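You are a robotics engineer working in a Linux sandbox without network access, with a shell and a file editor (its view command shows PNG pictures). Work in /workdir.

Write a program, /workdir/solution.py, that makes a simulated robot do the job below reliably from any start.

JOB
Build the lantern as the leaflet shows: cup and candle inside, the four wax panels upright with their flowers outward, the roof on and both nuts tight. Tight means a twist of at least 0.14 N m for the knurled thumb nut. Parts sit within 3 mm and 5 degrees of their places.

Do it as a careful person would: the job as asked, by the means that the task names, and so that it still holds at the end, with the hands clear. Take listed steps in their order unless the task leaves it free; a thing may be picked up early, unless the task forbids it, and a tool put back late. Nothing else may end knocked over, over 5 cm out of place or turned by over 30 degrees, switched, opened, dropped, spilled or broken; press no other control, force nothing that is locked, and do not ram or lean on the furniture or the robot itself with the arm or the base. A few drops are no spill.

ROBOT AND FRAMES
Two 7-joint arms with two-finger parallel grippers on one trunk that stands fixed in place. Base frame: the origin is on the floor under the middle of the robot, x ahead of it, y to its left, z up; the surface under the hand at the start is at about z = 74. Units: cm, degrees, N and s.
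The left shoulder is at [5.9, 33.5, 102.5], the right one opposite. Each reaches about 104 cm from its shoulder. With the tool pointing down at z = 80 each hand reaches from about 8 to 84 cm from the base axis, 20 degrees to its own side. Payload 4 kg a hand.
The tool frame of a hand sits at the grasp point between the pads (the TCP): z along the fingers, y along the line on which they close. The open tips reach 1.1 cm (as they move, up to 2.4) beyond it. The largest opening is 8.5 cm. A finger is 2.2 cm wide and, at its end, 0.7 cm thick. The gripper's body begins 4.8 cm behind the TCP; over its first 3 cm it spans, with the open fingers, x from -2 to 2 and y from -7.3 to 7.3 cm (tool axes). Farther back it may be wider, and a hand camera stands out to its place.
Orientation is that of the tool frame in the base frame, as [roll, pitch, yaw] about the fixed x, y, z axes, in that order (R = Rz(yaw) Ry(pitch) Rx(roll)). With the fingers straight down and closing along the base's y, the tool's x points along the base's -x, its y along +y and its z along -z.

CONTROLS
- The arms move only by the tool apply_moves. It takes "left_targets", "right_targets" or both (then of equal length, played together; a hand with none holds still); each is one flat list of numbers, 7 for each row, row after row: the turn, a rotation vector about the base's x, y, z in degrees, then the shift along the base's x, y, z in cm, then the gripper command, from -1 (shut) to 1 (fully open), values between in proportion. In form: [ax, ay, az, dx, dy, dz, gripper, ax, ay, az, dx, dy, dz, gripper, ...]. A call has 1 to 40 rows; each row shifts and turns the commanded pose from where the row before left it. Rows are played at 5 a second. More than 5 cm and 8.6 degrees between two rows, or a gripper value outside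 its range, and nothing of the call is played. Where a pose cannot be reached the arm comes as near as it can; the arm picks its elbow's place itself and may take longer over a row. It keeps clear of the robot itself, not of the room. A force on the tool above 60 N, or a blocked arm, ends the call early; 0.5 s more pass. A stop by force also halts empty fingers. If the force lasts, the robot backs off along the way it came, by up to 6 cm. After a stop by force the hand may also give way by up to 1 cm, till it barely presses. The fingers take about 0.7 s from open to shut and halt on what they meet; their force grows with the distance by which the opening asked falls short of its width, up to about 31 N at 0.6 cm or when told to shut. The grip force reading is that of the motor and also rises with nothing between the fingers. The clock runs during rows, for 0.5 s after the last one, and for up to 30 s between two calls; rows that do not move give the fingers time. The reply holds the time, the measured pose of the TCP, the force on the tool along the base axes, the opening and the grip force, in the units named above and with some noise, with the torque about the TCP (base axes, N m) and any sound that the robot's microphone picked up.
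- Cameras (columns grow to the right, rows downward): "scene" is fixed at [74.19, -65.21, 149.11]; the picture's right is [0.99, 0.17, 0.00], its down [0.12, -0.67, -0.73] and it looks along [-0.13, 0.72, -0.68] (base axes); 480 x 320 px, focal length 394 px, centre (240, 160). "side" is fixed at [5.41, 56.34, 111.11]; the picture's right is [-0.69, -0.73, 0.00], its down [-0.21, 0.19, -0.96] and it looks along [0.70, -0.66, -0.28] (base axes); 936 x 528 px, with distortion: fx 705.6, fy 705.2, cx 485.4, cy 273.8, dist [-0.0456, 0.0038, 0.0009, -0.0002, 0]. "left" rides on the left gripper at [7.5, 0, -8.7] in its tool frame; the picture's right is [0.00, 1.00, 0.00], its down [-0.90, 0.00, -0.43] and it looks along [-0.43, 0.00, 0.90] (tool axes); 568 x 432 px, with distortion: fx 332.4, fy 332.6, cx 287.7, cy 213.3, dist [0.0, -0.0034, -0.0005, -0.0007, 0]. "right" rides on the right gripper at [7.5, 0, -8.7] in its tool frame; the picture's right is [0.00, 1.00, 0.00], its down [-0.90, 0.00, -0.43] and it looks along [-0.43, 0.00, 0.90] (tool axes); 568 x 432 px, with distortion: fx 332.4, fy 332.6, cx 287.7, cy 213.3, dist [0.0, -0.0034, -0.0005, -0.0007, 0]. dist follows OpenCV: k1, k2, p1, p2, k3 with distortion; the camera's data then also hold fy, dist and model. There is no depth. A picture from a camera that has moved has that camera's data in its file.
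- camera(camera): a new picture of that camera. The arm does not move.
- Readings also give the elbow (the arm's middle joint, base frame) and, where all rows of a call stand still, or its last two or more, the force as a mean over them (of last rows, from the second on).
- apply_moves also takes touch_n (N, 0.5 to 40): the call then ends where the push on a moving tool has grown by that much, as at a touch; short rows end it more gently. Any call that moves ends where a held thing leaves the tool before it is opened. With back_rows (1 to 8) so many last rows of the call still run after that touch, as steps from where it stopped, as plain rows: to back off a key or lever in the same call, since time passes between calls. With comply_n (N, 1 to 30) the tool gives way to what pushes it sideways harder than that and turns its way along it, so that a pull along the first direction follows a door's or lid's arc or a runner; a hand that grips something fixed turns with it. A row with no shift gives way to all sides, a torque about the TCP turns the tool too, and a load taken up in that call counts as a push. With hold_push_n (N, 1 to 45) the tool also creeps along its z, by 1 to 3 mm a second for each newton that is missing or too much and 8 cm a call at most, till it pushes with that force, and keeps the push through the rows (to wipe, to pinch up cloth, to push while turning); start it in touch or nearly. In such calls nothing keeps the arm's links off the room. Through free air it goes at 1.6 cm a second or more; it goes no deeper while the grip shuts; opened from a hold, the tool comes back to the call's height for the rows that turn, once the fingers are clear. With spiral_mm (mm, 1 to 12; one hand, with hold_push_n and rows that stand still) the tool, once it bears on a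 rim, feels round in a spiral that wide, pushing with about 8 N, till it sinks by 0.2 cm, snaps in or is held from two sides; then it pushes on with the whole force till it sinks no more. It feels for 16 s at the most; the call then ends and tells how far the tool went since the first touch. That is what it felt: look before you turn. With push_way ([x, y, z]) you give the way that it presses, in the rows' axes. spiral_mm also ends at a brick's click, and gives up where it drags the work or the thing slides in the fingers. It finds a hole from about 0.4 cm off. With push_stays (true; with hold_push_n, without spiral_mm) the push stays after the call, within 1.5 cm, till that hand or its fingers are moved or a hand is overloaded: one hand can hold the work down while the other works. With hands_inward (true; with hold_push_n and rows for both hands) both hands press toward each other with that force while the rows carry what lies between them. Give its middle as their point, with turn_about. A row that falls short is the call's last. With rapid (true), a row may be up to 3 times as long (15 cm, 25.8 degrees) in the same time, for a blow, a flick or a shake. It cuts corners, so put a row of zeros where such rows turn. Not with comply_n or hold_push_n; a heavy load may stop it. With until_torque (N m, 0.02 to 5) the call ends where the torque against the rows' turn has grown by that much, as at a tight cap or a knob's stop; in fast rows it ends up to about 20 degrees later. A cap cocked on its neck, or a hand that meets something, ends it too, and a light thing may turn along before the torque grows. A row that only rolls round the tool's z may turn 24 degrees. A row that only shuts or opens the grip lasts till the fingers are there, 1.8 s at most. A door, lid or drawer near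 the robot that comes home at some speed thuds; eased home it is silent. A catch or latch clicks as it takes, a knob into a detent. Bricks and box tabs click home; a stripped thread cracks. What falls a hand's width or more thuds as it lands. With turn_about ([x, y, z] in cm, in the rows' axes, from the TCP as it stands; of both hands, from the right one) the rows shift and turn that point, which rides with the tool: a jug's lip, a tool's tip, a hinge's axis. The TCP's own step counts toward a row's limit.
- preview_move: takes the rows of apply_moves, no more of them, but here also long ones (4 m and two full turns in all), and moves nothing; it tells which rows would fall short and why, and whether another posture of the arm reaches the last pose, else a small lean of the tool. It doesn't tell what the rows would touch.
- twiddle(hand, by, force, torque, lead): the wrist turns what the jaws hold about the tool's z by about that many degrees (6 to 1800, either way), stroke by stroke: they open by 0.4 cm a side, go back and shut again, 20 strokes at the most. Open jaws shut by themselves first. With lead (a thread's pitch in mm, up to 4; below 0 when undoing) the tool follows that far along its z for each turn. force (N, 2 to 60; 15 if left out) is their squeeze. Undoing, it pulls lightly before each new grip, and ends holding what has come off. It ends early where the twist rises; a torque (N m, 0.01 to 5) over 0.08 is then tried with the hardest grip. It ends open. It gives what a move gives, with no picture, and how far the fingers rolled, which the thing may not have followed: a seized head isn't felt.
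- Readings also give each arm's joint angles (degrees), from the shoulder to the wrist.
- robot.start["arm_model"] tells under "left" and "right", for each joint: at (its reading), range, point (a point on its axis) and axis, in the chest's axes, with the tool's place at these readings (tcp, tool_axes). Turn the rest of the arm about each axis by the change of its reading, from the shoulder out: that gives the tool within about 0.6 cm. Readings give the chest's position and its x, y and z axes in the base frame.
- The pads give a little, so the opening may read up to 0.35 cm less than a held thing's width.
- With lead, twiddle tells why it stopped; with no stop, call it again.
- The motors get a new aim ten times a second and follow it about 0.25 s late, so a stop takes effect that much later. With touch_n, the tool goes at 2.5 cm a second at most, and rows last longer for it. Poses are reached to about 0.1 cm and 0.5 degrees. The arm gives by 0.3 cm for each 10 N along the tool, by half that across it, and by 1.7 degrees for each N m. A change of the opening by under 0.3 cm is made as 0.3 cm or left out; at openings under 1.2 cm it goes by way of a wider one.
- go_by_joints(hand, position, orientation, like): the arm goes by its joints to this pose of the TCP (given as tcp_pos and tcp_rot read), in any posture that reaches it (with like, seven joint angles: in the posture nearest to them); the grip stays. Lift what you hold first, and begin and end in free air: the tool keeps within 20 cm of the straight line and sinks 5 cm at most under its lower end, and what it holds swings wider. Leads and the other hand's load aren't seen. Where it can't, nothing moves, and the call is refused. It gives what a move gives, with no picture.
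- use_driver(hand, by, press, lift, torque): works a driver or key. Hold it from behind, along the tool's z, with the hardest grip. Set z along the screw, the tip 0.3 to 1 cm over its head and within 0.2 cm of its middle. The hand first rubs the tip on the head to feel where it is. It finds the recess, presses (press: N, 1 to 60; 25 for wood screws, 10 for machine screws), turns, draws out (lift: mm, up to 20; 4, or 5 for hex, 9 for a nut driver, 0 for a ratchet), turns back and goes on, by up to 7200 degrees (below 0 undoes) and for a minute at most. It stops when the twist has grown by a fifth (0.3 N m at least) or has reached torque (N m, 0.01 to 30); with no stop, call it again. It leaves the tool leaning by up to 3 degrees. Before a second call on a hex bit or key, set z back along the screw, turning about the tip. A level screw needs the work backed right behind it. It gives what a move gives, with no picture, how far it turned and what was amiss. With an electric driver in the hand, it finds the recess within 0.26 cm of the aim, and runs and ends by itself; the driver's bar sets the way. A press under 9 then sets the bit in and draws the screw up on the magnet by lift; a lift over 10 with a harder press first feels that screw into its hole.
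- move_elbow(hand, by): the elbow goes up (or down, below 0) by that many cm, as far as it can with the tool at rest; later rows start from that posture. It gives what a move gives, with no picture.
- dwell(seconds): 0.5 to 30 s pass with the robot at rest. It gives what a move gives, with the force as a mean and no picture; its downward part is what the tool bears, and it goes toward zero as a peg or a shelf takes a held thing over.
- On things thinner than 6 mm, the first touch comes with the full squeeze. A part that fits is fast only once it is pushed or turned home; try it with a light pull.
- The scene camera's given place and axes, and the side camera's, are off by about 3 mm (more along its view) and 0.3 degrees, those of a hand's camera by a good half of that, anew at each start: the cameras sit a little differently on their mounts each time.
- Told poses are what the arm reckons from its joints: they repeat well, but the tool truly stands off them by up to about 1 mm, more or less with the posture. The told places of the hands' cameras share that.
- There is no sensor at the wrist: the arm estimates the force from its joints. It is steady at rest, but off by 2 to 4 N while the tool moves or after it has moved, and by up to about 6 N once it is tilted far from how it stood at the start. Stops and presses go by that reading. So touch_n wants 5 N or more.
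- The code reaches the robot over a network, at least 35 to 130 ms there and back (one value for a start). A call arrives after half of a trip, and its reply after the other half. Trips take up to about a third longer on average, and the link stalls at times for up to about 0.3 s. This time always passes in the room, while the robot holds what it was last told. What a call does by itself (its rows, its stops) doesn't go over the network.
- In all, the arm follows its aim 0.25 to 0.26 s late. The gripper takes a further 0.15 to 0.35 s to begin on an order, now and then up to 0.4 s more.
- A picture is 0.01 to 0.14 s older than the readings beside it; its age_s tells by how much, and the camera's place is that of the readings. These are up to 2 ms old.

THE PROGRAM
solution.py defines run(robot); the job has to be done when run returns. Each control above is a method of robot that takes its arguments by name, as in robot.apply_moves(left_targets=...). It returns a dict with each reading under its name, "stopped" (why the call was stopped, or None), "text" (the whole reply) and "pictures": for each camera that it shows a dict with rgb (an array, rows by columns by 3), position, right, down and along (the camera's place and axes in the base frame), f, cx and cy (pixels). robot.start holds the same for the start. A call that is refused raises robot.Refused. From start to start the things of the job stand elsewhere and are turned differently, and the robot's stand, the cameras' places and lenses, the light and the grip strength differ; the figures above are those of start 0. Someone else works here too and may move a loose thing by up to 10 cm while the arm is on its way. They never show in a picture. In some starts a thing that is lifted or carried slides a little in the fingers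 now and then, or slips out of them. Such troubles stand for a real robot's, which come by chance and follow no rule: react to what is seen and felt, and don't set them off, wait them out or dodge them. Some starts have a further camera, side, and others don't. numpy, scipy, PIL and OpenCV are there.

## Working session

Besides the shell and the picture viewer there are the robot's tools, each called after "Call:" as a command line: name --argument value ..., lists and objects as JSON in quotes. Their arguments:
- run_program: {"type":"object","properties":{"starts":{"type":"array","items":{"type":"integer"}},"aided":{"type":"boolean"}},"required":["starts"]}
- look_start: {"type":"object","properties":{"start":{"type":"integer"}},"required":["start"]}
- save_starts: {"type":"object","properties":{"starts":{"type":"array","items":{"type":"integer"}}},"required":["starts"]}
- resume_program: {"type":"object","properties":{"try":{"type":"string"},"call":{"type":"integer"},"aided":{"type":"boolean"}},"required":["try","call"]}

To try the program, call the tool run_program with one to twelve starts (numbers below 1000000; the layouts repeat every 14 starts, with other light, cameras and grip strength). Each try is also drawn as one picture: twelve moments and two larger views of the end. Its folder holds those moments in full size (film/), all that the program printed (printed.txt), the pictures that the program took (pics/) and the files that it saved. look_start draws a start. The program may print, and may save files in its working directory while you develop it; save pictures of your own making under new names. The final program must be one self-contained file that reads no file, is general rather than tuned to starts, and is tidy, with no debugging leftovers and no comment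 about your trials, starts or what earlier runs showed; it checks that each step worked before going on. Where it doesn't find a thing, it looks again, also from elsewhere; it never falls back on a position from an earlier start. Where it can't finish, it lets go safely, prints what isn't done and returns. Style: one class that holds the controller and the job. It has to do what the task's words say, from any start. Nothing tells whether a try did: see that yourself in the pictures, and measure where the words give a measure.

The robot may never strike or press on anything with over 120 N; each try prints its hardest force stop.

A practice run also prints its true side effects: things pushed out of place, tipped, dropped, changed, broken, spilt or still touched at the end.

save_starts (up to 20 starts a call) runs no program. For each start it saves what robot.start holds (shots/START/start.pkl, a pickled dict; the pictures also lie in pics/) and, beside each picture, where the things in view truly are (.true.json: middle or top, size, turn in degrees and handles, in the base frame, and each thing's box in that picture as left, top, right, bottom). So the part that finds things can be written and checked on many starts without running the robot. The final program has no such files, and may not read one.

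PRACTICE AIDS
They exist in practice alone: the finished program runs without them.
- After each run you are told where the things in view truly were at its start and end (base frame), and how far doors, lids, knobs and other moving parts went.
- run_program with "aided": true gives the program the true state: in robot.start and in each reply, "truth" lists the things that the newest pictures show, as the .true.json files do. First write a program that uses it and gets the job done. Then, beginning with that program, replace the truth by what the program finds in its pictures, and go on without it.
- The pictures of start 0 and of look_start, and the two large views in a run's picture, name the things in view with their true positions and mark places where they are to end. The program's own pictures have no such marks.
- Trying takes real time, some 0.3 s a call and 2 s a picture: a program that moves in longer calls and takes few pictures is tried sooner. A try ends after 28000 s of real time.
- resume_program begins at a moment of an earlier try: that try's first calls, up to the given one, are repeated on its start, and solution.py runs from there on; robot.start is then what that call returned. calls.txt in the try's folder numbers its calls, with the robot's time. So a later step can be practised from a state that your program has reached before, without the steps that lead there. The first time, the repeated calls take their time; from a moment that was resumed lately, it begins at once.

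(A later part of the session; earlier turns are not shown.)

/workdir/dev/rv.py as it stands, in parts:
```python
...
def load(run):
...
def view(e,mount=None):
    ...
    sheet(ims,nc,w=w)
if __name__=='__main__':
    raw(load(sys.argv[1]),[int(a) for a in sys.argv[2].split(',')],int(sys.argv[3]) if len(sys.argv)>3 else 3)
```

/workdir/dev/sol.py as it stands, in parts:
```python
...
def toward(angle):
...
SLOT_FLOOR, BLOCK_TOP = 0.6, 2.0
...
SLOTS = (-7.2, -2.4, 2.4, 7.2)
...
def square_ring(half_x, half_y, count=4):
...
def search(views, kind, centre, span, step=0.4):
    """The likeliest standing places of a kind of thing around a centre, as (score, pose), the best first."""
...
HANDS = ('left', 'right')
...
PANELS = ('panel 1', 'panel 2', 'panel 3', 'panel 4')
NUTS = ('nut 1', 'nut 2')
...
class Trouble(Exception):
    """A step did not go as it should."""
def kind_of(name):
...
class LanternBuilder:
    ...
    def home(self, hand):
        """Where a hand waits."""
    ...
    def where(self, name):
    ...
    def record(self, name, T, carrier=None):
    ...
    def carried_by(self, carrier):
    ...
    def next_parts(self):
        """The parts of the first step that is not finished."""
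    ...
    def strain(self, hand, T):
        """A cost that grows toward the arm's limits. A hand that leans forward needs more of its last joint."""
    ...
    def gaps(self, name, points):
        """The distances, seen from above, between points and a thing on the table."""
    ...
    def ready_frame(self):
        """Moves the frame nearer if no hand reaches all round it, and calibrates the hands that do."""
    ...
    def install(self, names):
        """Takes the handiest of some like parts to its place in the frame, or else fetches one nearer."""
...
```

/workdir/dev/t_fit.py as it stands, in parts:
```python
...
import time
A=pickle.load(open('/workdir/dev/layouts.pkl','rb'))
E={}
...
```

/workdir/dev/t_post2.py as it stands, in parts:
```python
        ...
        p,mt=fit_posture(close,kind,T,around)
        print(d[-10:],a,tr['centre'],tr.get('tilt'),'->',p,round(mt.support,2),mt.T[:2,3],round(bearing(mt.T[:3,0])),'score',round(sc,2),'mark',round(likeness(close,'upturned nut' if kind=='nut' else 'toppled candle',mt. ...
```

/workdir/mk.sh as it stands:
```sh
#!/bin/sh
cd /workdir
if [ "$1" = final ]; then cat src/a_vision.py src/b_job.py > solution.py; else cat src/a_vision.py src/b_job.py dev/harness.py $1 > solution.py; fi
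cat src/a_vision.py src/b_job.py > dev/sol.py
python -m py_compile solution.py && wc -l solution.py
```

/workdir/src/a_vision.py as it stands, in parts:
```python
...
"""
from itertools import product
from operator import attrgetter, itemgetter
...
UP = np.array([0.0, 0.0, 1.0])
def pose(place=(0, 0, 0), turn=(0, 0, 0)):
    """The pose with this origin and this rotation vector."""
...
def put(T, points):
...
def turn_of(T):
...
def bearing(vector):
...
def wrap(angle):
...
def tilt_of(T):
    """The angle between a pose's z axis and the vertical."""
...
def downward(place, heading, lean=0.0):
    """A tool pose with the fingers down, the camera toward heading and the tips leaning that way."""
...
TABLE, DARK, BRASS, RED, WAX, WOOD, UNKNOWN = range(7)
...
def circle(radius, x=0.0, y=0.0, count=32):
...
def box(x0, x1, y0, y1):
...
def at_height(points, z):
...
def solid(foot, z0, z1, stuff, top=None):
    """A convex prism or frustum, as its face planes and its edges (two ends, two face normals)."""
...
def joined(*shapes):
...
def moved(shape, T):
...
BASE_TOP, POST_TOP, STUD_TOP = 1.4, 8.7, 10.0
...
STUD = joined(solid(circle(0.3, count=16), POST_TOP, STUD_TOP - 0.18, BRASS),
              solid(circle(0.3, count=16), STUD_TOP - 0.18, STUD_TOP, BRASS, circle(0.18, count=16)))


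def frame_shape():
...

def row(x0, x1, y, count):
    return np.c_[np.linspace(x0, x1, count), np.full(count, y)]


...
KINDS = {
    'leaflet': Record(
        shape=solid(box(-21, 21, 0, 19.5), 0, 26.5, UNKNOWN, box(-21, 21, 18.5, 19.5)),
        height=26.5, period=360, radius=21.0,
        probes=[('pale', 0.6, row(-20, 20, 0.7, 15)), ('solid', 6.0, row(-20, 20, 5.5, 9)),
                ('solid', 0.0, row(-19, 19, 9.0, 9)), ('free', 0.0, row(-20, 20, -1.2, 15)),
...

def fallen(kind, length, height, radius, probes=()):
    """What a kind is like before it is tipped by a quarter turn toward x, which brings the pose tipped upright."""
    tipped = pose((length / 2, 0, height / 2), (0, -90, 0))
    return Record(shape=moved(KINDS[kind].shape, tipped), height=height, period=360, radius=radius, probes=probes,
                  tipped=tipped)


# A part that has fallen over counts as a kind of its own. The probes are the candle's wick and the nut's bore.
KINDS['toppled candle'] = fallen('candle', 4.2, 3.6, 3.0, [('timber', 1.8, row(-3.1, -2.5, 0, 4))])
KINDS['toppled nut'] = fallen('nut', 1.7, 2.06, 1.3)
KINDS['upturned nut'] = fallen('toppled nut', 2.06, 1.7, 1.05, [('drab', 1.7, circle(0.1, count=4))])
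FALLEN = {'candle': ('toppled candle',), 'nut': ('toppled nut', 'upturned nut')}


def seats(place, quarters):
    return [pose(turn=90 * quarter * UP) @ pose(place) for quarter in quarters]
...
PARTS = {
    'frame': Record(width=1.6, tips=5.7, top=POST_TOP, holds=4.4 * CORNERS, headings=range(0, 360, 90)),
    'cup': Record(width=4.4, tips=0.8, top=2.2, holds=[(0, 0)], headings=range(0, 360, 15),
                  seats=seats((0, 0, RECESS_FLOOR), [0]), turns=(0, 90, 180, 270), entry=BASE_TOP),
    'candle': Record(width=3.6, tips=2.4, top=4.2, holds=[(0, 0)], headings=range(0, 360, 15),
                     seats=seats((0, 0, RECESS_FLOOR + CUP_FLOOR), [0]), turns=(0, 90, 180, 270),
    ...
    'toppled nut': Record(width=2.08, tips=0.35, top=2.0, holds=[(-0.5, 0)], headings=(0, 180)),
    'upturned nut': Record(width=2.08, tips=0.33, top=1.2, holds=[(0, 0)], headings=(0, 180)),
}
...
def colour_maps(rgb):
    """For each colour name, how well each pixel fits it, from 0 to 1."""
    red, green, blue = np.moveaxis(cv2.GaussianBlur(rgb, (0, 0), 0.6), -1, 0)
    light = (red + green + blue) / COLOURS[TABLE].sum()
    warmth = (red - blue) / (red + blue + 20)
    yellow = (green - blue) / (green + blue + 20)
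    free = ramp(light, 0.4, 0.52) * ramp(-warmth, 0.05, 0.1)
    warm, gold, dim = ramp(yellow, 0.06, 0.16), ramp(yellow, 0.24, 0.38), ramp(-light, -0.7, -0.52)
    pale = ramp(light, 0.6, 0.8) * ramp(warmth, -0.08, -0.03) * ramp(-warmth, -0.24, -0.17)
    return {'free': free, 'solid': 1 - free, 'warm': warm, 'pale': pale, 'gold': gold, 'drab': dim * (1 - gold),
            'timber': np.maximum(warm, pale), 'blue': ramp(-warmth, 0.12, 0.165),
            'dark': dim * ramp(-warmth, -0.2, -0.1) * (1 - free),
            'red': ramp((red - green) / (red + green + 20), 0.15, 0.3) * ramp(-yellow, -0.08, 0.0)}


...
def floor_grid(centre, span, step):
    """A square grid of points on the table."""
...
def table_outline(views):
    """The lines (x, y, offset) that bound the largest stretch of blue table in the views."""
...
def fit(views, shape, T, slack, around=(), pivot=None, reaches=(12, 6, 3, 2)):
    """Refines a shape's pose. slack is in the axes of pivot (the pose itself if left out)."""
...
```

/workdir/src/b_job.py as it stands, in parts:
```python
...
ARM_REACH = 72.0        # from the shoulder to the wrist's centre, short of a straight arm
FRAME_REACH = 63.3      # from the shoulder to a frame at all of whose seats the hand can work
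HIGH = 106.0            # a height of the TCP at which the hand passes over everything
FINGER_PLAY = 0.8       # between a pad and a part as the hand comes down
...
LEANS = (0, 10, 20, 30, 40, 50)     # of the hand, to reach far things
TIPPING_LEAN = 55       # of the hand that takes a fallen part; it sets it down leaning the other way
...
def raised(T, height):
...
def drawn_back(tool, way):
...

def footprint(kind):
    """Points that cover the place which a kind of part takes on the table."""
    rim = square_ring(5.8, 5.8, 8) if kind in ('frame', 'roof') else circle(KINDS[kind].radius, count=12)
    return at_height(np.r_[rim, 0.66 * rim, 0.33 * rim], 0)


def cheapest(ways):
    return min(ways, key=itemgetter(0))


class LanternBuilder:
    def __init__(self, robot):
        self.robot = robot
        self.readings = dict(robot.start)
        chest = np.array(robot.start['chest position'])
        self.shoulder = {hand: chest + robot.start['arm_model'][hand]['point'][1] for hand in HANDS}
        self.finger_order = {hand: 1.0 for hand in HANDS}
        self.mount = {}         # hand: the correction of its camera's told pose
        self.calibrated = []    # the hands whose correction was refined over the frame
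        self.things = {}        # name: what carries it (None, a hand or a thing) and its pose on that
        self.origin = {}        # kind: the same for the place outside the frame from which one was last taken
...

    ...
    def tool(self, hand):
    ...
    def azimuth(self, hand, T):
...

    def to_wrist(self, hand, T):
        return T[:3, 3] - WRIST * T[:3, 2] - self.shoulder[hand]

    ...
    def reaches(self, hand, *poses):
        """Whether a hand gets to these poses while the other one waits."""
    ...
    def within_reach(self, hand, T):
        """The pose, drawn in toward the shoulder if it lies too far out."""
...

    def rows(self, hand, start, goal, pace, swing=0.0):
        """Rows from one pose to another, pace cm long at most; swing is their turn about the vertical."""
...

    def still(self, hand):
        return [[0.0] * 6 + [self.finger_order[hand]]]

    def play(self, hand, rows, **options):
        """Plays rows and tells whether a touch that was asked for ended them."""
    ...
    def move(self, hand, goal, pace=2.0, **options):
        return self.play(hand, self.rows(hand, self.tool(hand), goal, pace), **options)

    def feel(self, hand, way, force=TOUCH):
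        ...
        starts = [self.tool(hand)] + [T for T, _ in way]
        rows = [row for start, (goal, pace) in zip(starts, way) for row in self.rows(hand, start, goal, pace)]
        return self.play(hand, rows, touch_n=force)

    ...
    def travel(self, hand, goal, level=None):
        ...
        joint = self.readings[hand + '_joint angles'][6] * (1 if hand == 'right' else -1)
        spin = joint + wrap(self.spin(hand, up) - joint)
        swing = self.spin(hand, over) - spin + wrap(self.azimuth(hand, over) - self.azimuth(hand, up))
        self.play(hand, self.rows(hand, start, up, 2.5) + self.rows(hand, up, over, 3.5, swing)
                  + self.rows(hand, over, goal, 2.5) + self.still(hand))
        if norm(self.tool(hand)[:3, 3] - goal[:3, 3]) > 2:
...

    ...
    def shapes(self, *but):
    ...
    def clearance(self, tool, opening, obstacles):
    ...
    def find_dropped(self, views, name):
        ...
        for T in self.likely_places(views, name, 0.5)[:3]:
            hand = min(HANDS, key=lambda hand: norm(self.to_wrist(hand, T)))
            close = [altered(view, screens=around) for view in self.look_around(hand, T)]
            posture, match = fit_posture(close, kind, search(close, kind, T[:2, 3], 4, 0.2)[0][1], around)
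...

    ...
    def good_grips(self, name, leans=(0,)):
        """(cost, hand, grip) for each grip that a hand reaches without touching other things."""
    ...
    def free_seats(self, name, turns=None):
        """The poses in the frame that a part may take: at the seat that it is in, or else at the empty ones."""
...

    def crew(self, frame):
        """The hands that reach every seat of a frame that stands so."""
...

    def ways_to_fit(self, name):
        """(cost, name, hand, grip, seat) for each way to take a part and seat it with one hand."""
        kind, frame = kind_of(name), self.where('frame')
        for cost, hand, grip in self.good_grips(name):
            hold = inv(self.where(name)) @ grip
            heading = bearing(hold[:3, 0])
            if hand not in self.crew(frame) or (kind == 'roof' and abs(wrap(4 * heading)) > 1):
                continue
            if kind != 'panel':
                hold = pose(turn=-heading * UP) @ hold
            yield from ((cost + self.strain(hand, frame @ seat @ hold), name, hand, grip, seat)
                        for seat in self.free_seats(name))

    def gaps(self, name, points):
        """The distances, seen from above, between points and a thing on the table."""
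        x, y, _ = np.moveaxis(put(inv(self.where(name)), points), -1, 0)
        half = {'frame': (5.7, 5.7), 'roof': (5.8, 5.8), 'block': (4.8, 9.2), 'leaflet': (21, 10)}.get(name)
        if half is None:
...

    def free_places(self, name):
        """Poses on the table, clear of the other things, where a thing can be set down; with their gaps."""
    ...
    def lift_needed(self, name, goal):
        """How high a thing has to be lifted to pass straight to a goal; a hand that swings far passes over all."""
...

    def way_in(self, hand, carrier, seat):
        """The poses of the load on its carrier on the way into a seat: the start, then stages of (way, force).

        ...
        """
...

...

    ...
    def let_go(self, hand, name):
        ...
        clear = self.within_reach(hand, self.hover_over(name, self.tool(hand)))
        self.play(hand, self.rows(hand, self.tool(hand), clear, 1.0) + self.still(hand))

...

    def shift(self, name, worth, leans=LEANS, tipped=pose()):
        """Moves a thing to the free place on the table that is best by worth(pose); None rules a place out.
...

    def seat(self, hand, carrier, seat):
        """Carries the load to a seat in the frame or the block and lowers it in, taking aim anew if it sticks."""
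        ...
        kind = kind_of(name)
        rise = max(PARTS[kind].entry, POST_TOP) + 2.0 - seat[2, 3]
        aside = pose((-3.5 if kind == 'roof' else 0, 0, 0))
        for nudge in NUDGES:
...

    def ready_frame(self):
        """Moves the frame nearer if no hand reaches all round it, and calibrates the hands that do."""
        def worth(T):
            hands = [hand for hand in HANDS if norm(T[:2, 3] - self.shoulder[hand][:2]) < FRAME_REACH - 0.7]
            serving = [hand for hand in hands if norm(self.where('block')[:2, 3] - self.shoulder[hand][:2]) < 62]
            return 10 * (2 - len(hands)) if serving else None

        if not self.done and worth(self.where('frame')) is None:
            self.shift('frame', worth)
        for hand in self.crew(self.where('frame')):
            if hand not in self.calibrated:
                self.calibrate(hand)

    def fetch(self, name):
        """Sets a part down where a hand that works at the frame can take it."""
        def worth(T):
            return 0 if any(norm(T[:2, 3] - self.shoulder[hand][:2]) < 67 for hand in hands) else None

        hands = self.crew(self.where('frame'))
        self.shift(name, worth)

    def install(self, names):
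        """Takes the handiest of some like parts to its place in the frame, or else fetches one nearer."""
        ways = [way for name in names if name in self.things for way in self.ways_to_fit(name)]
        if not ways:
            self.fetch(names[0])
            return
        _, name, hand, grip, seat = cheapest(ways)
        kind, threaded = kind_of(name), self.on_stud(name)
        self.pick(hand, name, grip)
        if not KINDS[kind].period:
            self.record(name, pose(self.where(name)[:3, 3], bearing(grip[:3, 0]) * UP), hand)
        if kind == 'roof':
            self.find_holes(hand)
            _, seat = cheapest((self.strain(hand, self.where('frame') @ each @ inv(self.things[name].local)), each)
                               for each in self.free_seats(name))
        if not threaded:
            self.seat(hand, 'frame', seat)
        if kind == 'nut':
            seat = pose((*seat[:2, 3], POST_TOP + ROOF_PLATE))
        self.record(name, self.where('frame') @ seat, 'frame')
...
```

```bash
cd /workdir && python - <<'E'
import re
a=open('src/a_vision.py').read()
a=a.replace("""        shape=solid(box(-21, 21, 0, 19.5), 0, 26.5, UNKNOWN, box(-21, 21, 18.5, 19.5)),
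""","""        shape=joined(solid(box(-21, 21, 0, 19.5), 0, 26.5, UNKNOWN, box(-21, 21, 18.5, 19.5)), WALL),
""")
a=a.replace("""              solid(circle(0.3, count=16), STUD_TOP - 0.18, STUD_TOP, BRASS, circle(0.18, count=16)))
""","""              solid(circle(0.3, count=16), STUD_TOP - 0.18, STUD_TOP, BRASS, circle(0.18, count=16)))
WALL = solid(box(-150, 150, 21, 100), 0, 150, UNKNOWN)      # behind the leaflet
""")
old=a[a.index("def fallen("):a.index("FALLEN = ")]
new='''def fallen(kind, length, height, radius, probes=()):
    """A kind that lies a quarter turn back; tipping it toward its x brings the pose `tipped` upright."""
    tipped = pose((length / 2, 0, height / 2), (0, -90, 0))
    return Record(shape=moved(KINDS[kind].shape, tipped), height=height, period=360, radius=radius, probes=probes,
                  tipped=tipped)


# A part that has fallen over counts as a kind of its own. The wick tells which way a candle lies.
# An upturned nut shows its bore, and its side mirrors the table.
KINDS['toppled candle'] = fallen('candle', 4.2, 3.6, 3.0, [('timber', 1.8, row(-3.1, -2.5, 0, 4))])
KINDS['toppled nut'] = fallen('nut', 1.7, 2.06, 1.3)
KINDS['upturned nut'] = fallen('toppled nut', 2.06, 1.7, 1.05)
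KINDS['upturned nut'].shape = joined(solid(circle(1.03), 0, 1.0, TABLE), solid(circle(1.04), 1.0, 1.05, BRASS),
                                     solid(circle(0.62), 1.0, 1.7, BRASS), solid(circle(0.32), 1.0, 1.701, DARK))
'''
a=a.replace(old,new)
a=a.replace("""'upturned nut': Record(width=2.08, tips=0.33, top=1.2, holds=[(0, 0)], headings=(0, 180)),""","""'upturned nut': Record(width=2.08, tips=0.33, top=1.2, holds=[(0, 0)], headings=range(0, 360, 30)),""")
a=a.replace(""" 'gold': gold, 'drab': dim * (1 - gold),
            'timber': np.maximum(warm, pale), 'blue'""",""" 'gold': gold,
            'timber': np.maximum(warm, pale), 'blue'""")
open('src/a_vision.py','w').write(a)
E
./mk.sh >/dev/null; cd dev; sed -i "s/,'mark',round(likeness(close,'upturned nut' if kind=='nut' else 'toppled candle',mt.T),2))/,[round(max(fit(close,KINDS[k].shape,T@pose(turn=y*UP),(1,1,0,0,0,15),around).support for y in range(0,KINDS[k].period or 1,30)),2) for k in (kind,*FALLEN[kind])])/" t_post2.py; python t_post2.py 016 017 018 2>&1 | cut -c1-170
cat > /tmp/x.py <<'E'
import sys; sys.path.insert(0,'/workdir/dev')
from rv import *
V=load('018_start2')
for i in (52,53,64,65,76,97,98):
    e=V[i]; v=view(e); m=fit([v],KINDS['upturned nut'].shape,pose((60.8,27.3,74)),(.7,.7,0,0,0,3)); print(i,round(m.support,2),m.T[:2,3])
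E
python /tmp/x.py
```

```text
016_start2 18 [65.1, 5.2, 74.8] 0 -> nut 0.84 [65.172  5.292] -4 score 1.02 [np.float64(0.84), np.float64(0.63), np.float64(0.4)]
016_start2 21 [61.7, 28.4, 75.0] 90 -> toppled nut 0.76 [61.637 28.449] 125 score 1.0 [np.float64(0.55), np.float64(0.76), np.float64(0.3)]
017_start2 16 [65.1, 5.2, 74.8] 0 -> nut 0.82 [65.19   5.278] 1 score 1.02 [np.float64(0.82), np.float64(0.63), np.float64(0.39)]
017_start2 19 [61.0, 33.0, 74.8] 0 -> nut 0.83 [60.978 33.07 ] 2 score 1.02 [np.float64(0.83), np.float64(0.58), np.float64(0.37)]
017_start2 43 [61.0, 32.9, 74.8] 0 -> nut 0.81 [61.023 32.933] 5 score 1.02 [np.float64(0.81), np.float64(0.61), np.float64(0.44)]
017_start2 82 [63.1, -15.1, 76.7] 0 -> candle 0.91 [ 63.056 -15.   ] 2 score 1.01 [np.float64(0.91), np.float64(0.2)]
017_start2 90 [59.1, -9.0, 76.7] 0 -> candle 0.89 [59.034 -8.939] 1 score 0.99 [np.float64(0.89), np.float64(0.2)]
017_start2 99 [63.1, -14.1, 76.7] 0 -> candle 0.96 [ 63.032 -14.018] 1 score 1.01 [np.float64(0.96), np.float64(0.21)]
017_start5 16 [57.7, -21.9, 74.8] 0 -> nut 0.85 [ 57.735 -21.945] 0 score 1.02 [np.float64(0.85), np.float64(0.63), np.float64(0.36)]
017_start5 19 [36.7, -2.3, 75.1] 90 -> toppled nut 0.82 [36.703 -2.301] -107 score 1.01 [np.float64(0.6), np.float64(0.82), np.float64(0.28)]
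017_start5 28 [57.8, -22.0, 74.8] 0 -> nut 0.85 [ 57.819 -21.951] -1 score 1.02 [np.float64(0.85), np.float64(0.63), np.float64(0.37)]
017_start7 24 [70.8, -4.2, 75.0] 90 -> toppled nut 0.92 [70.821 -4.152] 80 score 0.98 [np.float64(0.82), np.float64(0.92), np.float64(0.4)]
017_start7 50 [92.3, 4.7, 74.8] 0 -> nut 0.92 [92.244  4.712] 1 score 0.93 [np.float64(0.92), np.float64(0.88), np.float64(0.19)]
017_start7 53 [75.1, -22.9, 74.8] 180 -> upturned nut 0.92 [ 75.07  -22.932] 146 score 0.94 [np.float64(0.69), np.float64(0.59), np.float64(0.92)]
017_start7 94 [56.1, 6.5, 76.7] 0 -> candle 0.91 [56.08   6.487] -1 score 0.98 [np.float64(0.91), np.float64(0.17)]
18_start11 17 [69.2, -8.1, 74.8] 0 -> nut 0.83 [69.172 -8.082] 4 score 1.02 [np.float64(0.83), np.float64(0.59), np.float64(0.33)]
18_start11 20 [71.1, -2.8, 75.0] 90 -> toppled nut 0.7 [71.073 -2.834] 69 score 1.0 [np.float64(0.56), np.float64(0.7), np.float64(0.26)]
18_start11 72 [71.0, -2.9, 74.8] 0 -> nut 0.83 [71.003 -2.877] -3 score 1.02 [np.float64(0.83), np.float64(0.6), np.float64(0.35)]
18_start11 93 [57.8, -16.6, 75.8] 90 -> toppled candle 0.81 [ 58.379 -16.473] 15 score 0.98 [np.float64(0.19), np.float64(0.81)]
18_start11 104 [58.1, -15.9, 76.7] 0 -> candle 0.89 [ 58.073 -15.904] -7 score 1.0 [np.float64(0.89), np.float64(0.17)]
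18_start19 12 [57.7, -21.9, 74.8] 0 -> nut 0.88 [ 57.734 -21.91 ] -1 score 1.02 [np.float64(0.88), np.float64(0.65), np.float64(0.37)]
18_start19 15 [34.8, 4.0, 74.8] 0 -> nut 0.81 [34.884  4.026] -5 score 1.02 [np.float64(0.81), np.float64(0.58), np.float64(0.3)]
18_start19 26 [66.0, 32.7, 74.8] 0 -> nut 0.73 [65.994 32.825] 7 score 1.02 [np.float64(0.73), np.float64(0.5), np.float64(0.29)]
18_start19 43 [60.4, -24.6, 75.0] 90 -> toppled nut 0.79 [ 60.371 -24.609] -124 score 1.0 [np.float64(0.6), np.float64(0.79), np.float64(0.29)]
18_start19 57 [61.0, -25.0, 74.8] 180 -> upturned nut 0.85 [ 61.006 -25.013] -118 score 0.95 [np.float64(0.72), np.float64(0.59), np.float64(0.85)]
18_start19 111 [65.4, -22.1, 74.8] 180 -> upturned nut 0.89 [ 65.416 -22.045] 150 score 0.96 [np.float64(0.72), np.float64(0.61), np.float64(0.89)]
018_start2 18 [65.1, 5.2, 74.8] 0 -> nut 0.89 [65.16   5.288] -6 score 1.02 [np.float64(0.89), np.float64(0.63), np.float64(0.39)]
018_start2 21 [62.0, 36.1, 74.8] 0 -> nut 0.8 [62.056 36.133] 0 score 1.02 [np.float64(0.8), np.float64(0.63), np.float64(0.44)]
018_start2 35 [59.9, 25.9, 75.1] 90 -> toppled nut 0.77 [59.888 26.016] 126 score 1.0 [np.float64(0.55), np.float64(0.77), np.float64(0.29)]
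Traceback (most recent call last):
  File "/workdir/dev/t_post2.py", line 10, in <module>
    tr=min([t for t in e['truth'] if kind in t['name'] and 'cup' not in t['name']],key=lambda t:norm(np.array(t['centre'][:2])-c))
ValueError: min() iterable argument is empty
52 0.81 [61.02  27.033]
53 0.81 [60.998 27.045]
64 0.81 [61.006 27.032]
65 0.78 [60.958 27.02 ]
76 0.85 [61.001 26.999]
97 0.83 [61.012 27.013]
98 0.78 [61.    27.022]
```

```bash
cd /workdir && python - <<'E'
b=open('src/b_job.py').read()
old=b[b.index("    def rows(self"):b.index("    def still(")]
new='''    def rows(self, hand, *ways):
        """The rows that lead through ways of poses."""
        return [[*turn_of(after @ inv(before)), *(after - before)[:3, 3], self.finger_order[hand]]
                for way in ways for before, after in zip(way, way[1:])]

'''
b=b.replace(old,new)
b=b.replace('''def footprint(kind):''','''def line(start, goal, pace, swing=0.0):
    """Poses from one to another, pace cm apart at most; swing is their turn about the vertical."""
    shift = (goal - start)[:3, 3]
    rest = turn_of(pose(turn=-swing * UP) @ goal @ inv(start))
    count = int(np.ceil(max(norm(shift) / pace, (abs(swing) + norm(rest)) / min(8.0, 8.0 * pace), 1)))
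    return [pose(start[:3, 3] + share * shift, share * swing * UP) @ pose(turn=share * rest) @ pose(-start[:3, 3])
            @ start for share in np.linspace(0, 1, count + 1)]


def footprint(kind):''')
b=b.replace("return self.play(hand, self.rows(hand, self.tool(hand), goal, pace), **options)","return self.play(hand, self.rows(hand, line(self.tool(hand), goal, pace)), **options)")
b=b.replace("""        rows = [row for start, (goal, pace) in zip(starts, way) for row in self.rows(hand, start, goal, pace)]
        return self.play(hand, rows, touch_n=force)""","""        lines = [line(start, goal, pace) for start, (goal, pace) in zip(starts, way)]
        return self.play(hand, self.rows(hand, *lines), touch_n=force)""")
b=b.replace("""        self.play(hand, self.rows(hand, start, up, 2.5) + self.rows(hand, up, over, 3.5, swing)
                  + self.rows(hand, over, goal, 2.5) + self.still(hand))""","""        across = [self.within_reach(hand, T) for T in line(up, over, 3.5, swing)]
        self.play(hand, self.rows(hand, line(start, up, 2.5), across, line(over, goal, 2.5)) + self.still(hand))""")
b=b.replace("self.play(hand, self.rows(hand, self.tool(hand), clear, 1.0) + self.still(hand))","self.play(hand, self.rows(hand, line(self.tool(hand), clear, 1.0)) + self.still(hand))")
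open('src/b_job.py','w').write(b)
E
grep -n "line\b" src/a_vision.py | head -30; ls runs | tr '\n' ' '
```

```text
412:def table_outline(views):
445:def outline(view, shape, around):
473:def find_edges(view, line, reach):
474:    """For each outline point the nearest fitting edge in the picture, and whether there is one."""
475:    if not len(line.points):
476:        return line.pixels, np.zeros(0, bool)
479:    pixels = line.pixels[:, None] + offsets[:, None] * line.normals[:, None]
486:    rough = slope(sample(view.tones, pixels), line.contrast)
495:    return line.pixels + shift[:, None] * line.normals, strength.max(1) > 0.06
501:    trace(*motions) lists (view, outline, locate), where locate(*other_motions) gives the outline's pixels.
503:    the share of the outline that lies on edges, and the number of outline points.
511:        marks = [(line, locate, *find_edges(view, line, reach)) for view, line, locate in trace(*motions(x))]
512:        count = sum(len(line.points) for line, *_ in marks)
518:            return np.concatenate([np.sum((locate(*tried) - edges) * line.normals, 1)[found]
519:                                   for line, locate, edges, found in marks])
538:            line = outline(view, moved(shape, pivot @ motion @ local), [hand_in(view), *around])
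539:            points = put(inv(pivot @ motion), line.points)
540:            yield view, line, lambda other, v=view, p=points: project(v, put(pivot @ other, p))
565:            line = outline(altered(view, T=view.T @ mount), moved(shape, T @ motion), [hand_in(view), *around])
566:            points = put(inv(T @ motion), line.points)
567:            yield view, line, lambda a, b, v=view, p=points: project(v, put(v.T @ inv(a) @ inv(v.T) @ T @ b, p))
002_start0 003_start5 004_start5 006_start0 006_start1 006_start10 006_start11 006_start2 006_start3 006_start4 006_start5 006_start6 006_start7 006_start8 006_start9 007_start2 008_start2 009_start16 009_start2 009_start3 009_start6 010_start198 010_start199 011_start198 012_start198 013_start198 014_start210 014_start211 014_start213 014_start214 014_start215 014_start217 015_start220 015_start221 015_start222 015_start223 015_start224 015_start225 015_start226 015_start227 015_start228 015_start229 015_start230 015_start231 016_start2 016_start5 017_start2 017_start5 017_start7 018_start11 018_start19 018_start2 018_start8 
```

```bash
cd /workdir && sed -i 's/\bline(/straight(/g' src/b_job.py && sed -i -e "s/^def row(/def lined_up(/" -e "s/\([ (\[]\)row(/\1lined_up(/g" src/a_vision.py && ./mk.sh >/dev/null && cd dev && cat > t_tables.py <<'E'
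from rv import *
out={}
for run in '014_start210 014_start211 015_start226 014_start213 014_start214 014_start215 015_start230 014_start217 018_start8 015_start220 015_start221 015_start222 015_start223'.split():
    V=load(run); n=int(run.split('start')[1])%14
    views=[view(e) for e in V[:4]]
    e=next(x for x in V if x['things'])
    out[n]=dict(table=table_outline(views),things={k:T for k,T in e['things'].items()},readings=V[0]['readings'])
    L=e['things']['leaflet']; eq=out[n]['table']
    g=floor_grid((66,0),46,.5)[...,:2].reshape(-1,2); g=g[np.max(g@eq[:,:2].T+eq[:,2],1)<0]
    p=put(inv(L),at_height(g,74)); print(n,len(e['things']),'table in leaflet frame x',p[:,0].min().round(),p[:,0].max().round(),'y',p[:,1].min().round(),p[:,1].max().round(), 'leaflet',L[:2,3],round(bearing(L[:3,0])))
pickle.dump(out,open('tables.pkl','wb'))
E
python t_tables.py
```

```text
0 11 table in leaflet frame x -28.0 41.0 y -47.0 13.0 leaflet [74.4 22.8] -39
1 12 table in leaflet frame x -39.0 29.0 y -45.0 21.0 leaflet [83.6  6.8] -42
2 12 table in leaflet frame x -42.0 26.0 y -46.0 18.0 leaflet [83.6  9.6] -42
3 12 table in leaflet frame x -32.0 38.0 y -45.0 18.0 leaflet [76.4 14.8] -51
4 11 table in leaflet frame x -37.0 31.0 y -48.0 11.0 leaflet [84.  17.6] -42
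5 12 table in leaflet frame x -38.0 28.0 y -44.0 24.0 leaflet [80.4  2.8] -42
6 12 table in leaflet frame x -30.0 36.0 y -39.0 20.0 leaflet [71.6 12.8] -45
7 11 table in leaflet frame x -33.0 35.0 y -48.0 7.0 leaflet [86.4 22.4] -48
8 10 table in leaflet frame x -33.0 35.0 y -47.0 11.0 leaflet [81.2 18.4] -48
10 12 table in leaflet frame x -28.0 44.0 y -45.0 12.0 leaflet [78.8 22.8] -54
11 12 table in leaflet frame x -22.0 47.0 y -42.0 19.0 leaflet [69.6 20.4] -51
12 11 table in leaflet frame x -22.0 47.0 y -46.0 17.0 leaflet [73.6 24.8] -51
13 12 table in leaflet frame x -28.0 42.0 y -46.0 16.0 leaflet [74.8 19.2] -51
```

```bash
cd /workdir/dev && cat > mock.py <<'E'
"""offline test of the planner: no robot, no pictures"""
from rv import *
import time
LAY=pickle.load(open('/workdir/dev/layouts.pkl','rb')); TAB=pickle.load(open('/workdir/dev/tables.pkl','rb'))
START=pickle.load(open('/workdir/shots/0/start.pkl','rb'))
class R: 
    start=START
    class Refused(Exception): pass
class Mock(LanternBuilder):
    def __init__(s,n,rng):
        st=pickle.load(open(f'/workdir/shots/{n}/start.pkl','rb')); r=R(); r.start=st
        super().__init__(r); s.log=[]; s.T={h:s.home(h) for h in HANDS}; s.n=n
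        nuts=iter(NUTS)
        for k,c,y in LAY[n]:
            T=pose((*c[:2],74),y*UP)
            if k=='leaflet': T=T@pose((0,-9.4,0))
            if k=='panel': continue
            s.record(next(nuts) if k=='nut' else k,T)
        for name,y in zip(PANELS,SLOTS): s.record(name,s.where('block')@pose((0,y,SLOT_FLOOR),180*rng.integers(2)*UP),'block')
        if n in TAB: s.table=TAB[n]['table']
        else: s.table=ConvexHull(put(s.where('leaflet'),at_height(box(-33,35,-46,14),0))[:,:2]).equations
    def tool(s,h): return s.T[h]
    def survey(s): pass
    def calibrate(s,h): s.calibrated.append(h)
    def pick(s,h,name,grip):
        s.T[h]=grip; T=s.where(name); s.record(name,T,h); s.log.append(f'{name}:{h[0]}')
    def set_down(s,h,goal,lift):
        name=s.load(h); s.log.append(f'->{goal[:2,3].round()}l{lift:.0f}'); s.record(name,goal)
    def seat(s,h,carrier,seat):
        name=s.load(h); s.T[h]=s.where(carrier)@seat@inv(s.things[name].local)
        s.log.append(f's{s.strain(h,s.T[h]):.0f}')
    def find_holes(s,h): pass
    def tighten(s,h): return True
    def let_go(s,h,n): pass
    def inspect(s,*a): pass
    def job(s,event=None):
        s.ready_frame(); k=0
        while s.next_parts():
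            if event: event(s)
            s.install(s.next_parts()); k+=1
            if k>25: raise Trouble('loop')
def nudge(b,name,rng,far=10):
    for _ in range(200):
        d=rng.uniform(3,far)*toward(rng.uniform(0,360)); T=pose(d)@b.where(name)@pose(turn=rng.uniform(-20,20)*UP)
        pts=put(T,footprint(kind_of(name)) if name!='block' else at_height(square_ring(4.8,9.2,8),0))
        if np.max(pts[:,:2]@b.table[:,:2].T+b.table[:,2])>-1: continue
        if all(b.gaps(o,pts).min()>1.0 for o in b.carried_by(None) if o!=name):
            b.record(name,T); return T
if __name__=='__main__':
    rng=np.random.default_rng(0)
    for n in range(14):
        b=Mock(n,rng); t=time.process_time()
        try: b.job(); r='ok'
        except Trouble as e: r=str(e)
        print(n,r,round(time.process_time()-t,1),' '.join(b.log).replace('panel ','p').replace('nut ','n'))
E
python mock.py
```

```text
0 ok 1.7 frame:l ->[63.  8.]l2 cup:r ->[ 56. -10.]l2 cup:l s0 candle:r ->[ 56. -10.]l2 candle:l s0 p4:l s0 p1:l s0 p2:l s0 p3:l s1 roof:r ->[49.  0.]l12 roof:l s0 n1:l s0 n2:r ->[58. -8.]l2 n2:l s0
1 ok 1.3 frame:l ->[58.  0.]l2 cup:r s0 candle:r ->[ 70. -15.]l2 candle:r s0 p1:l s0 p2:r s0 p3:l s1 p4:l s0 roof:r ->[ 69. -12.]l3 roof:r s0 n2:l s0 n1:r ->[ 71. -20.]l2 n1:r s1
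2 ok 0.8 cup:l s0 candle:r s0 p1:l s0 p2:l s0 p3:l s0 p4:l s1 roof:r ->[68. -9.]l2 roof:r s0 n1:l s0 n2:l ->[65.  6.]l2 n2:l s0
3 ok 1.1 frame:r ->[59.  0.]l2 cup:r s0 candle:l ->[68.  8.]l2 candle:l s0 p1:l s0 p2:l s0 p3:l s1 p4:l s0 roof:r ->[ 71. -17.]l2 roof:r s0 n2:l s0 n1:l s1
4 ok 1.2 frame:l ->[63. 10.]l2 cup:r ->[60. -5.]l2 cup:l s0 candle:r ->[61. -4.]l2 candle:l s0 p1:l s0 p2:l s0 p3:l s2 p4:l s0 roof:r ->[59. -7.]l2 roof:l s0 n2:l s0 n1:r ->[58. -8.]l2 n1:l s1
5 ok 0.4 cup:r ->[ 70. -15.]l2 cup:r s0 candle:r ->[ 70. -15.]l2 candle:r s0 p1:r s0 p2:r s0 p3:r s0 p4:r s0 roof:r s0 n1:r s0 n2:r s1
6 ok 0.7 cup:r ->[ 48. -10.]l3 cup:l s0 candle:l s0 p1:l s0 p2:l s0 p3:l s0 p4:l s1 roof:r ->[48. -7.]l12 roof:l s0 n1:r ->[ 53. -14.]l2 n1:l s0 n2:r ->[ 55. -12.]l2 n2:l s0
7 ok 0.9 frame:l ->[65. 12.]l2 cup:l s0 candle:l s0 p4:l s0 p1:l s0 p2:l s0 p3:l s2 roof:r ->[60. -5.]l3 roof:l s0 n1:l ->[72. 24.]l2 n1:l s0 n2:r ->[63. -3.]l2 n2:l s0
8 ok 0.9 frame:l ->[58.  1.]l2 cup:l s0 candle:r s0 p2:l s0 p1:l s0 p3:l s0 p4:l s0 roof:r ->[ 70. -14.]l2 roof:r s0 n1:l s0 n2:l s1
9 ok 1.4 cup:r s0 candle:r s0 p1:r s0 p2:r s0 p3:l ->[47.  1.]l9 p3:r s0 p4:l ->[57.  4.]l9 p4:r s0 roof:r ->[ 69. -11.]l2 roof:r s0 n2:r s0 n1:r s0
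10 ok 0.7 frame:l ->[65. 12.]l2 cup:l s0 candle:r ->[59. -7.]l2 candle:l s0 p1:l s0 p2:l s0 p3:l s2 p4:l s0 roof:r ->[61. -5.]l2 roof:l s0 n1:l s0 n2:r ->[64.  0.]l2 n2:l s2
11 there is no way to put the roof where it is needed 1.0 frame:l ->[63.  8.]l2 cup:r ->[62. -3.]l3 cup:l s0 candle:l s0 p3:l s0 p4:l s1 p1:l s0 p2:l s1
12 ok 0.9 frame:l ->[60.  3.]l2 cup:r ->[70. 15.]l6 cup:l s0 candle:l s0 p1:l s0 p2:l s0 p3:l s0 p4:l s1 roof:l ->[69. 14.]l2 roof:l s0 n1:l s0 n2:r ->[ 56. -10.]l2 n2:l s0
13 loop 3.3 cup:r ->[67. -7.]l2 cup:r s0 candle:r s0 p1:r s0 p2:r s0 p3:r s0 p4:r s0 roof:r s0 n1:l ->[60.  6.]l2 n1:r s0 n2:l ->[46. 20.]l2 n2:l ->[46. 20.]l2 n2:l ->[46. 20.]l2 n2:l ->[46. 20.]l2 n2:l ->[46. 20.]l2 n2:l ->[46. 20.]l2 n2:l ->[46. 20.]l2 n2:l ->[46. 20.]l2 n2:l ->[46. 20.]l2 n2:l ->[46. 20.]l2 n2:l ->[46. 20.]l2 n2:l ->[46. 20.]l2 n2:l ->[46. 20.]l2 n2:l ->[46. 20.]l2 n2:l ->[46. 20.]l2 n2:l ->[46. 20.]l2
```

```bash
cd /workdir && grep -H "Setback\|trouble" runs/01[0-5]*/printed.txt | sed 's#runs/##; s#/printed.txt##' | cut -c1-130; cd dev; cat > t_moved.py <<'E'
import re,glob,numpy as np
for d in sorted(glob.glob('/workdir/runs/01[3-5]*')):
    last={}; out=[]
    for l in open(d+'/log.txt'):
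        m=re.search(r'#(\d+) VIEW (\d+)',l)
        if not m: continue
        for k,c,y in re.findall(r'(block|leaflet|roof|frame|cup|candle)\[([^\]]*)\]y(-?\d+)',l):
            c=np.array(eval(c))
            if k in last and np.linalg.norm(c[:2]-last[k][0][:2])>1.5 and abs(c[2]-last[k][0][2])<.2 and int(m.group(1))-last[k][1]<4: out.append(f'{k}@{m.group(1)} {np.round(c-last[k][0],1)[:2]}')
            last[k]=(c,int(m.group(1)))
    print(d[-12:],out)
E
python t_moved.py
```

```text
010_start198:Setback: the nut 1 does not sit as it should.
010_start198:Setback: the nut 1 does not sit right in the fingers.
010_start198:Setback: the nut 1 does not sit right in the fingers.
010_start199:Setback: something is in the way of the frame.
010_start199:Setback: something is in the way of the frame.
010_start199:Setback: something is in the way of the frame.
014_start210:Setback: the candle is no longer where it was.
014_start210:Setback: the panel 2 does not go into its seat.
014_start210:Setback: the panel 2 does not go into its seat.
014_start211:Setback: the panel 4 slipped out of the fingers.
014_start211:Setback: the panel 2 does not go into its seat.
014_start211:Setback: the panel 1 does not go into its seat.
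014_start213:Setback: the nut 2 does not sit as it should.
014_start213:Setback: the nut 1 does not go into its seat.
014_start213:Setback: the nut 1 does not go into its seat.
014_start214:Setback: the cup is no longer where it was.
014_start214:Setback: the cup is no longer where it was.
014_start214:Setback: the cup is no longer where it was.
014_start215:Setback: the panel 3 slipped out of the fingers.
014_start215:Setback: the panel 3 is no longer where it was.
014_start215:Setback: the panel 3 is no longer where it was.
014_start217:Setback: the panel 4 slipped out of the fingers.
014_start217:Setback: the panel 2 does not go into its seat.
014_start217:Setback: the block is no longer where it was.
015_start220:Setback: the panel 4 slipped out of the fingers.
015_start221:Setback: there is no way to bring the roof within reach.
015_start221:Setback: there is no way to bring the roof within reach.
015_start221:Setback: there is no way to bring the roof within reach.
015_start221:Setback: there is no way to bring the roof within reach.
015_start221:Setback: there is no way to bring the roof within reach.
015_start222:Setback: the cup is no longer where it was.
015_start224:Setback: the cup is no longer where it was.
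015_start224:Setback: there is no way to bring the roof within reach.
015_start224:Setback: there is no way to bring the roof within reach.
015_start224:Setback: there is no way to bring the roof within reach.
015_start224:Setback: there is no way to bring the roof within reach.
015_start225:Setback: the nut 1 does not sit as it should.
015_start226:Setback: the panel 1 slipped out of the fingers.
015_start226:Setback: the nut 2 slipped out of the fingers.
015_start227:Setback: the candle is no longer where it was.
015_start227:Setback: the panel 3 slipped out of the fingers.
015_start227:Setback: the panel 2 slipped out of the fingers.
015_start227:Setback: the roof slipped out of the fingers.
015_start227:Setback: the nut 1 does not sit as it should.
015_start228:Setback: the frame slipped out of the fingers.
015_start228:Setback: there is no way to bring the roof within reach.
015_start228:Setback: there is no way to bring the roof within reach.
015_start228:Setback: there is no way to bring the roof within reach.
015_start228:Setback: there is no way to bring the roof within reach.
015_start229:Setback: the cup slipped out of the fingers.
015_start229:Setback: the cup is no longer where it was.
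015_start229:Setback: the nut 1 slipped out of the fingers.
015_start229:Setback: the nut 1 was not found.
015_start229:Setback: the nut 1 was not found.
015_start230:Setback: the cup is no longer where it was.
015_start230:Setback: the panel 2 does not sit right in the fingers.
015_start230:Setback: the panel 2 is no longer where it was.
015_start230:Setback: the panel 2 is no longer where it was.
015_start230:Setback: the panel 2 is no longer where it was.
013_start198 []
014_start210 []
014_start211 []
014_start213 []
014_start214 []
014_start215 []
014_start217 []
015_start220 []
015_start221 []
015_start222 []
015_start223 []
015_start224 []
015_start225 []
015_start226 []
015_start227 []
015_start228 []
015_start229 ['cup@42 [-4.8 -2. ]']
015_start230 []
015_start231 []
```

```bash
cd /workdir && cp src/a_vision.py dev/a_v4.py && cp src/b_job.py dev/b_v4.py && python - <<'E'
b=open('src/b_job.py').read()
def cut(a,z,new):
    global b
    i=b.index(a); j=b.index(z,i); b=b[:i]+new+b[j:]
b=b.replace("""FRAME_REACH = 63.3      # from the shoulder to a frame at all of whose seats the hand can work
""","""FRAME_REACH = 62.8      # from the shoulder to a frame at all of whose seats the hand can work
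MIDDLE_REACH = 69.0     # the same for the seats in its middle
""")
b=b.replace("""def cheapest(ways):""","""def rise_over(kind, seat):
    \"\"\"How high above its seat a part is carried.\"\"\"
    return max(PARTS[kind].entry, POST_TOP) + 2.0 - seat[2, 3]


def cheapest(ways):""")
b=b.replace("""    def to_wrist(self, hand, T):""","""    def swing(self, hand, start, goal, joint=0.0):
        \"\"\"The turn about the vertical between two poses that the last joint, now about there, allows.\"\"\"
        spin = joint + wrap(self.spin(hand, start) - joint)
        return self.spin(hand, goal) - spin + wrap(self.azimuth(hand, goal) - self.azimuth(hand, start))

    def span(self, hand, T):
        return norm(T[:2, 3] - self.shoulder[hand][:2])

    def to_wrist(self, hand, T):""")
cut("        spin = joint + wrap(self.spin(hand, up) - joint)\n","        self.play(hand, self.rows(hand, straight(start, up","""        across = [self.within_reach(hand, T) for T in straight(up, over, 3.5, self.swing(hand, up, over, joint))]
""")
cut("    def crew(self","    def gaps(self",'''    def ways_to_fit(self, name):
        """(cost, name, hand, grip, seat) for each way to take a part and seat it with one hand."""
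        kind, frame = kind_of(name), self.where('frame')
        for (cost, hand, grip), seat in product(self.good_grips(name), self.free_seats(name)):
            hold = inv(self.where(name)) @ grip
            heading = bearing(hold[:3, 0])
            end = frame @ seat @ pose(turn=-heading * (kind != 'panel') * UP) @ hold
            if (hand in self.calibrated and self.reaches(hand, end, raised(end, rise_over(kind, seat)))
                    and (kind != 'roof' or abs(wrap(4 * heading)) < 1)):
                yield cost + self.strain(hand, end), name, hand, grip, seat

''')
b=b.replace("'leaflet': (21, 10)}","'leaflet': (100, 10)}")
b=b.replace("""    def way_in(self, hand""",'''    def ways_to_move(self, name, worth, leans=LEANS, tipped=pose()):
        """(hand, grip, goal, lift) for moves of a thing to free places on the table, the best first.

        worth(pose) is the cost of a place, or None to rule it out; tipped is the pose on the thing that rests there.
        """
        def fits(hand, grip, end, lift):
            up, over = raised(grip, lift), raised(end, lift)
            return (tilt_of(end) > 120 and abs(end[2, 1]) < 0.05 and self.reaches(hand, end, over)
                    and self.strain(hand, end) < 3 and self.clearance(end, opening, obstacles) > 1
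                    and all(self.clearance(T, opening, obstacles) > 0.2
                            for T in straight(up, over, 4.0, self.swing(hand, up, over))))

        start, obstacles = self.where(name), joined(*self.shapes(name))
        opening = PARTS[kind_of(name)].width + 2 * FINGER_PLAY
        grips = [(hand, grip) for _, hand, grip in sorted(self.good_grips(name, leans), key=itemgetter(0))
                 if self.strain(hand, grip) < 3][:12]
        places = [(cost + 3 * max(3.5 - gap, 0) ** 2 + norm(T[:3, 3] - start[:3, 3])
                   + 0.05 * norm(turn_of(T @ inv(start))), T @ inv(tipped))
                  for T, gap in self.free_places(name) if grips and (cost := worth(T)) is not None]
        places = [(cost, T, self.lift_needed(name, T)) for cost, T in sorted(places, key=itemgetter(0))[:1500]]
        for _, goal, lift in sorted(places, key=lambda place: place[0] + 2 * place[2]):
            yield from islice(((hand, grip, goal, lift) for hand, grip in grips
                               if fits(hand, grip, goal @ inv(start) @ grip, lift)), 1)

    def leading_on(self, name, moves, next_ways):
        """Those of some moves of a thing after which next_ways() has something to offer."""
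        known = self.things[name]
        for move in islice(moves, 100):
            self.record(name, move[2])
            leads_on = any(next_ways())
            self.things[name] = known
            if leads_on:
                yield move

    def way_in(self, hand''')
cut("    def shift(self","    def seat(self",'''    def shift(self, name, moves):
        """Makes the first of some moves of a thing on the table."""
        for hand, grip, goal, lift in moves:
            self.pick(hand, name, grip)
            self.set_down(hand, goal, lift)
            return
        raise Trouble(f'there is no way to put the {name} where it is needed')

''')
b=b.replace("        rise = max(PARTS[kind].entry, POST_TOP) + 2.0 - seat[2, 3]\n","        rise = rise_over(kind, seat)\n")
cut("    def ready_frame(self","    def install(self",'''    def ready_frame(self):
        """Moves the frame if a hand that takes panels does not reach all round it, and calibrates the hands."""
        def worth(T):
            crew = {hand for hand in HANDS if self.span(hand, T) < FRAME_REACH}
            helpers = {hand for hand in HANDS if self.span(hand, T) < MIDDLE_REACH - 0.5}
            return 4 * (2 - len(crew)) + 8 * (2 - len(helpers)) if all(crew & hands for hands in takers) else None

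        takers = [{hand for _, hand, _ in self.good_grips(name)} for name in PANELS if name in self.things]
        if not self.done and worth(self.where('frame')) is None:
            self.shift('frame', self.ways_to_move('frame', worth))
        for hand in HANDS:
            if hand not in self.calibrated and self.span(hand, self.where('frame')) < MIDDLE_REACH:
                self.calibrate(hand)

    def fetch(self, name):
        """Sets a part down where a hand that reaches its seat can take it."""
        def worth(T):
            spans = [self.span(hand, T) for hand in hands if self.reaches(hand, downward(T[:3, 3] + 8 * UP, 0))]
            return 3 * max(min(spans) - 67, 0) if spans else None

        seats = [self.where('frame') @ seat for seat in self.free_seats(name)]
        hands = [hand for hand in self.calibrated if any(self.span(hand, T) < MIDDLE_REACH for T in seats)]
        moves = self.ways_to_move(name, worth) if name not in PANELS else ()
        self.shift(name, self.leading_on(name, moves, lambda: self.ways_to_fit(name)))

    def tip(self, name):
        """Tips a fallen part by a quarter turn toward standing, or else lays it where there is room for that."""
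        def tippings():
            return self.ways_to_move(name, lambda T: 0, [TIPPING_LEAN], KINDS[kind_of(name)].tipped)

        def worth(T):
            grip = T @ hold
            handy = any(self.reaches(hand, grip) and self.strain(hand, grip) < 1 for hand in HANDS)
            return 0 if handy and self.clearance(drawn_back(grip, 3), 5.5, obstacles) > 1.5 else None

        obstacles = joined(*self.shapes(name))
        hold = inv(self.where(name)) @ next(self.grips(name, [TIPPING_LEAN]))
        self.shift(name, chain(tippings(), self.leading_on(name, self.ways_to_move(name, worth), tippings)))

''')
b=b.replace("            hand = min(HANDS, key=lambda hand: norm(self.to_wrist(hand, T)))\n","            hand = min(HANDS, key=lambda hand: self.span(hand, T))\n")
open('src/b_job.py','w').write(b)
a=open('src/a_vision.py').read()
a=a.replace("from itertools import product","from itertools import chain, islice, product")
open('src/a_vision.py','w').write(a)
E
./mk.sh >/dev/null; cd dev; python mock.py
```

```text
0 ok 2.0 frame:l ->[61.  7.]l2 cup:r s1 candle:r s1 p1:l s0 p4:l s0 p2:l s0 p3:l s1 roof:r ->[ 70. -14.]l2 roof:r s2 n1:l s0 n2:r ->[67. -6.]l2 n2:r s0
1 ok 1.8 frame:l ->[58. -1.]l2 cup:r s0 candle:r ->[ 70. -15.]l2 candle:r s0 p1:l s0 p2:r s0 p3:l s1 p4:l s0 roof:r ->[ 69. -13.]l3 roof:r s0 n2:l s0 n1:r ->[ 71. -20.]l2 n1:r s1
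2 ok 1.8 cup:l s0 candle:r s0 p1:l s0 p2:l s0 p3:l s0 p4:l s1 roof:r ->[68. -9.]l2 roof:r s0 n1:l s0 n2:l ->[65.  6.]l2 n2:l s0
3 ok 1.8 frame:r ->[59.  0.]l2 cup:r s0 candle:l ->[68.  7.]l2 candle:l s0 p1:l s0 p2:l s0 p3:l s1 p4:l s0 roof:r ->[ 71. -16.]l2 roof:r s0 n2:l s0 n1:l s1
4 ok 1.7 frame:l ->[63. 10.]l2 cup:r ->[60. -6.]l2 cup:l s0 candle:r ->[62. -3.]l2 candle:l s0 p1:l s0 p2:l s0 p3:l s2 p4:l s0 roof:r ->[59. -7.]l2 roof:l s0 n2:l s0 n1:r ->[ 56. -11.]l2 n1:l s1
5 ok 0.7 cup:r ->[ 70. -15.]l2 cup:r s0 candle:r ->[ 70. -14.]l2 candle:r s0 p2:l s0 p1:l s0 p3:r s0 p4:r s0 roof:r s0 n1:r s0 n2:r s1
6 ok 0.6 cup:r s0 candle:r s0 p1:l s0 p2:l s0 p3:l s0 p4:l s1 roof:r ->[ 70. -13.]l2 roof:r s1 n2:r s0 n1:r s2
7 ok 1.3 frame:l ->[66. 13.]l2 cup:l s0 candle:l s0 p4:l s0 p1:l s0 p2:l s0 p3:l s2 roof:r ->[59. -4.]l3 roof:l s0 n1:r ->[65.  0.]l2 n1:l s0 n2:r ->[64. -1.]l2 n2:l s0
8 ok 1.4 frame:l ->[58.  1.]l2 cup:l s0 candle:r s0 p2:l s0 p1:l s0 p3:l s0 p4:l s0 roof:r ->[ 70. -13.]l2 roof:r s0 n1:l s0 n2:l s1
9 there is no way to put the panel 3 where it is needed 0.7 frame:r ->[ 48. -13.]l2 cup:r s0 candle:l s0 p1:r s0 p2:r s0
10 ok 1.1 frame:l ->[65. 12.]l2 cup:l s0 candle:r ->[59. -7.]l2 candle:l s0 p1:l s0 p2:l s0 p3:l s2 p4:l s0 roof:r ->[61. -5.]l2 roof:l s0 n1:l s0 n2:r ->[64.  0.]l2 n2:l s2
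11 ok 0.8 frame:l ->[61.  4.]l2 cup:r ->[ 70. -15.]l2 cup:r s0 candle:r s0 p3:l s0 p4:r s0 p1:l s0 p2:l s1 roof:r s1 n2:r s0 n1:l s0
12 ok 1.3 frame:l ->[61.  4.]l2 cup:r ->[ 72. -23.]l2 cup:r s0 candle:l s0 p1:l s0 p2:l s0 p3:l s0 p4:l s1 roof:r ->[ 73. -25.]l28 roof:r s1 n1:r s0 n2:r ->[57. -9.]l2 n2:l s0
13 ok 0.9 cup:r ->[68. -8.]l2 cup:r s0 candle:r s0 p1:r s0 p2:r s0 p3:r s0 p4:r s0 roof:r s0 n1:l ->[60.  6.]l2 n1:r s0 n2:l ->[40. 14.]l2 n2:r s0
```

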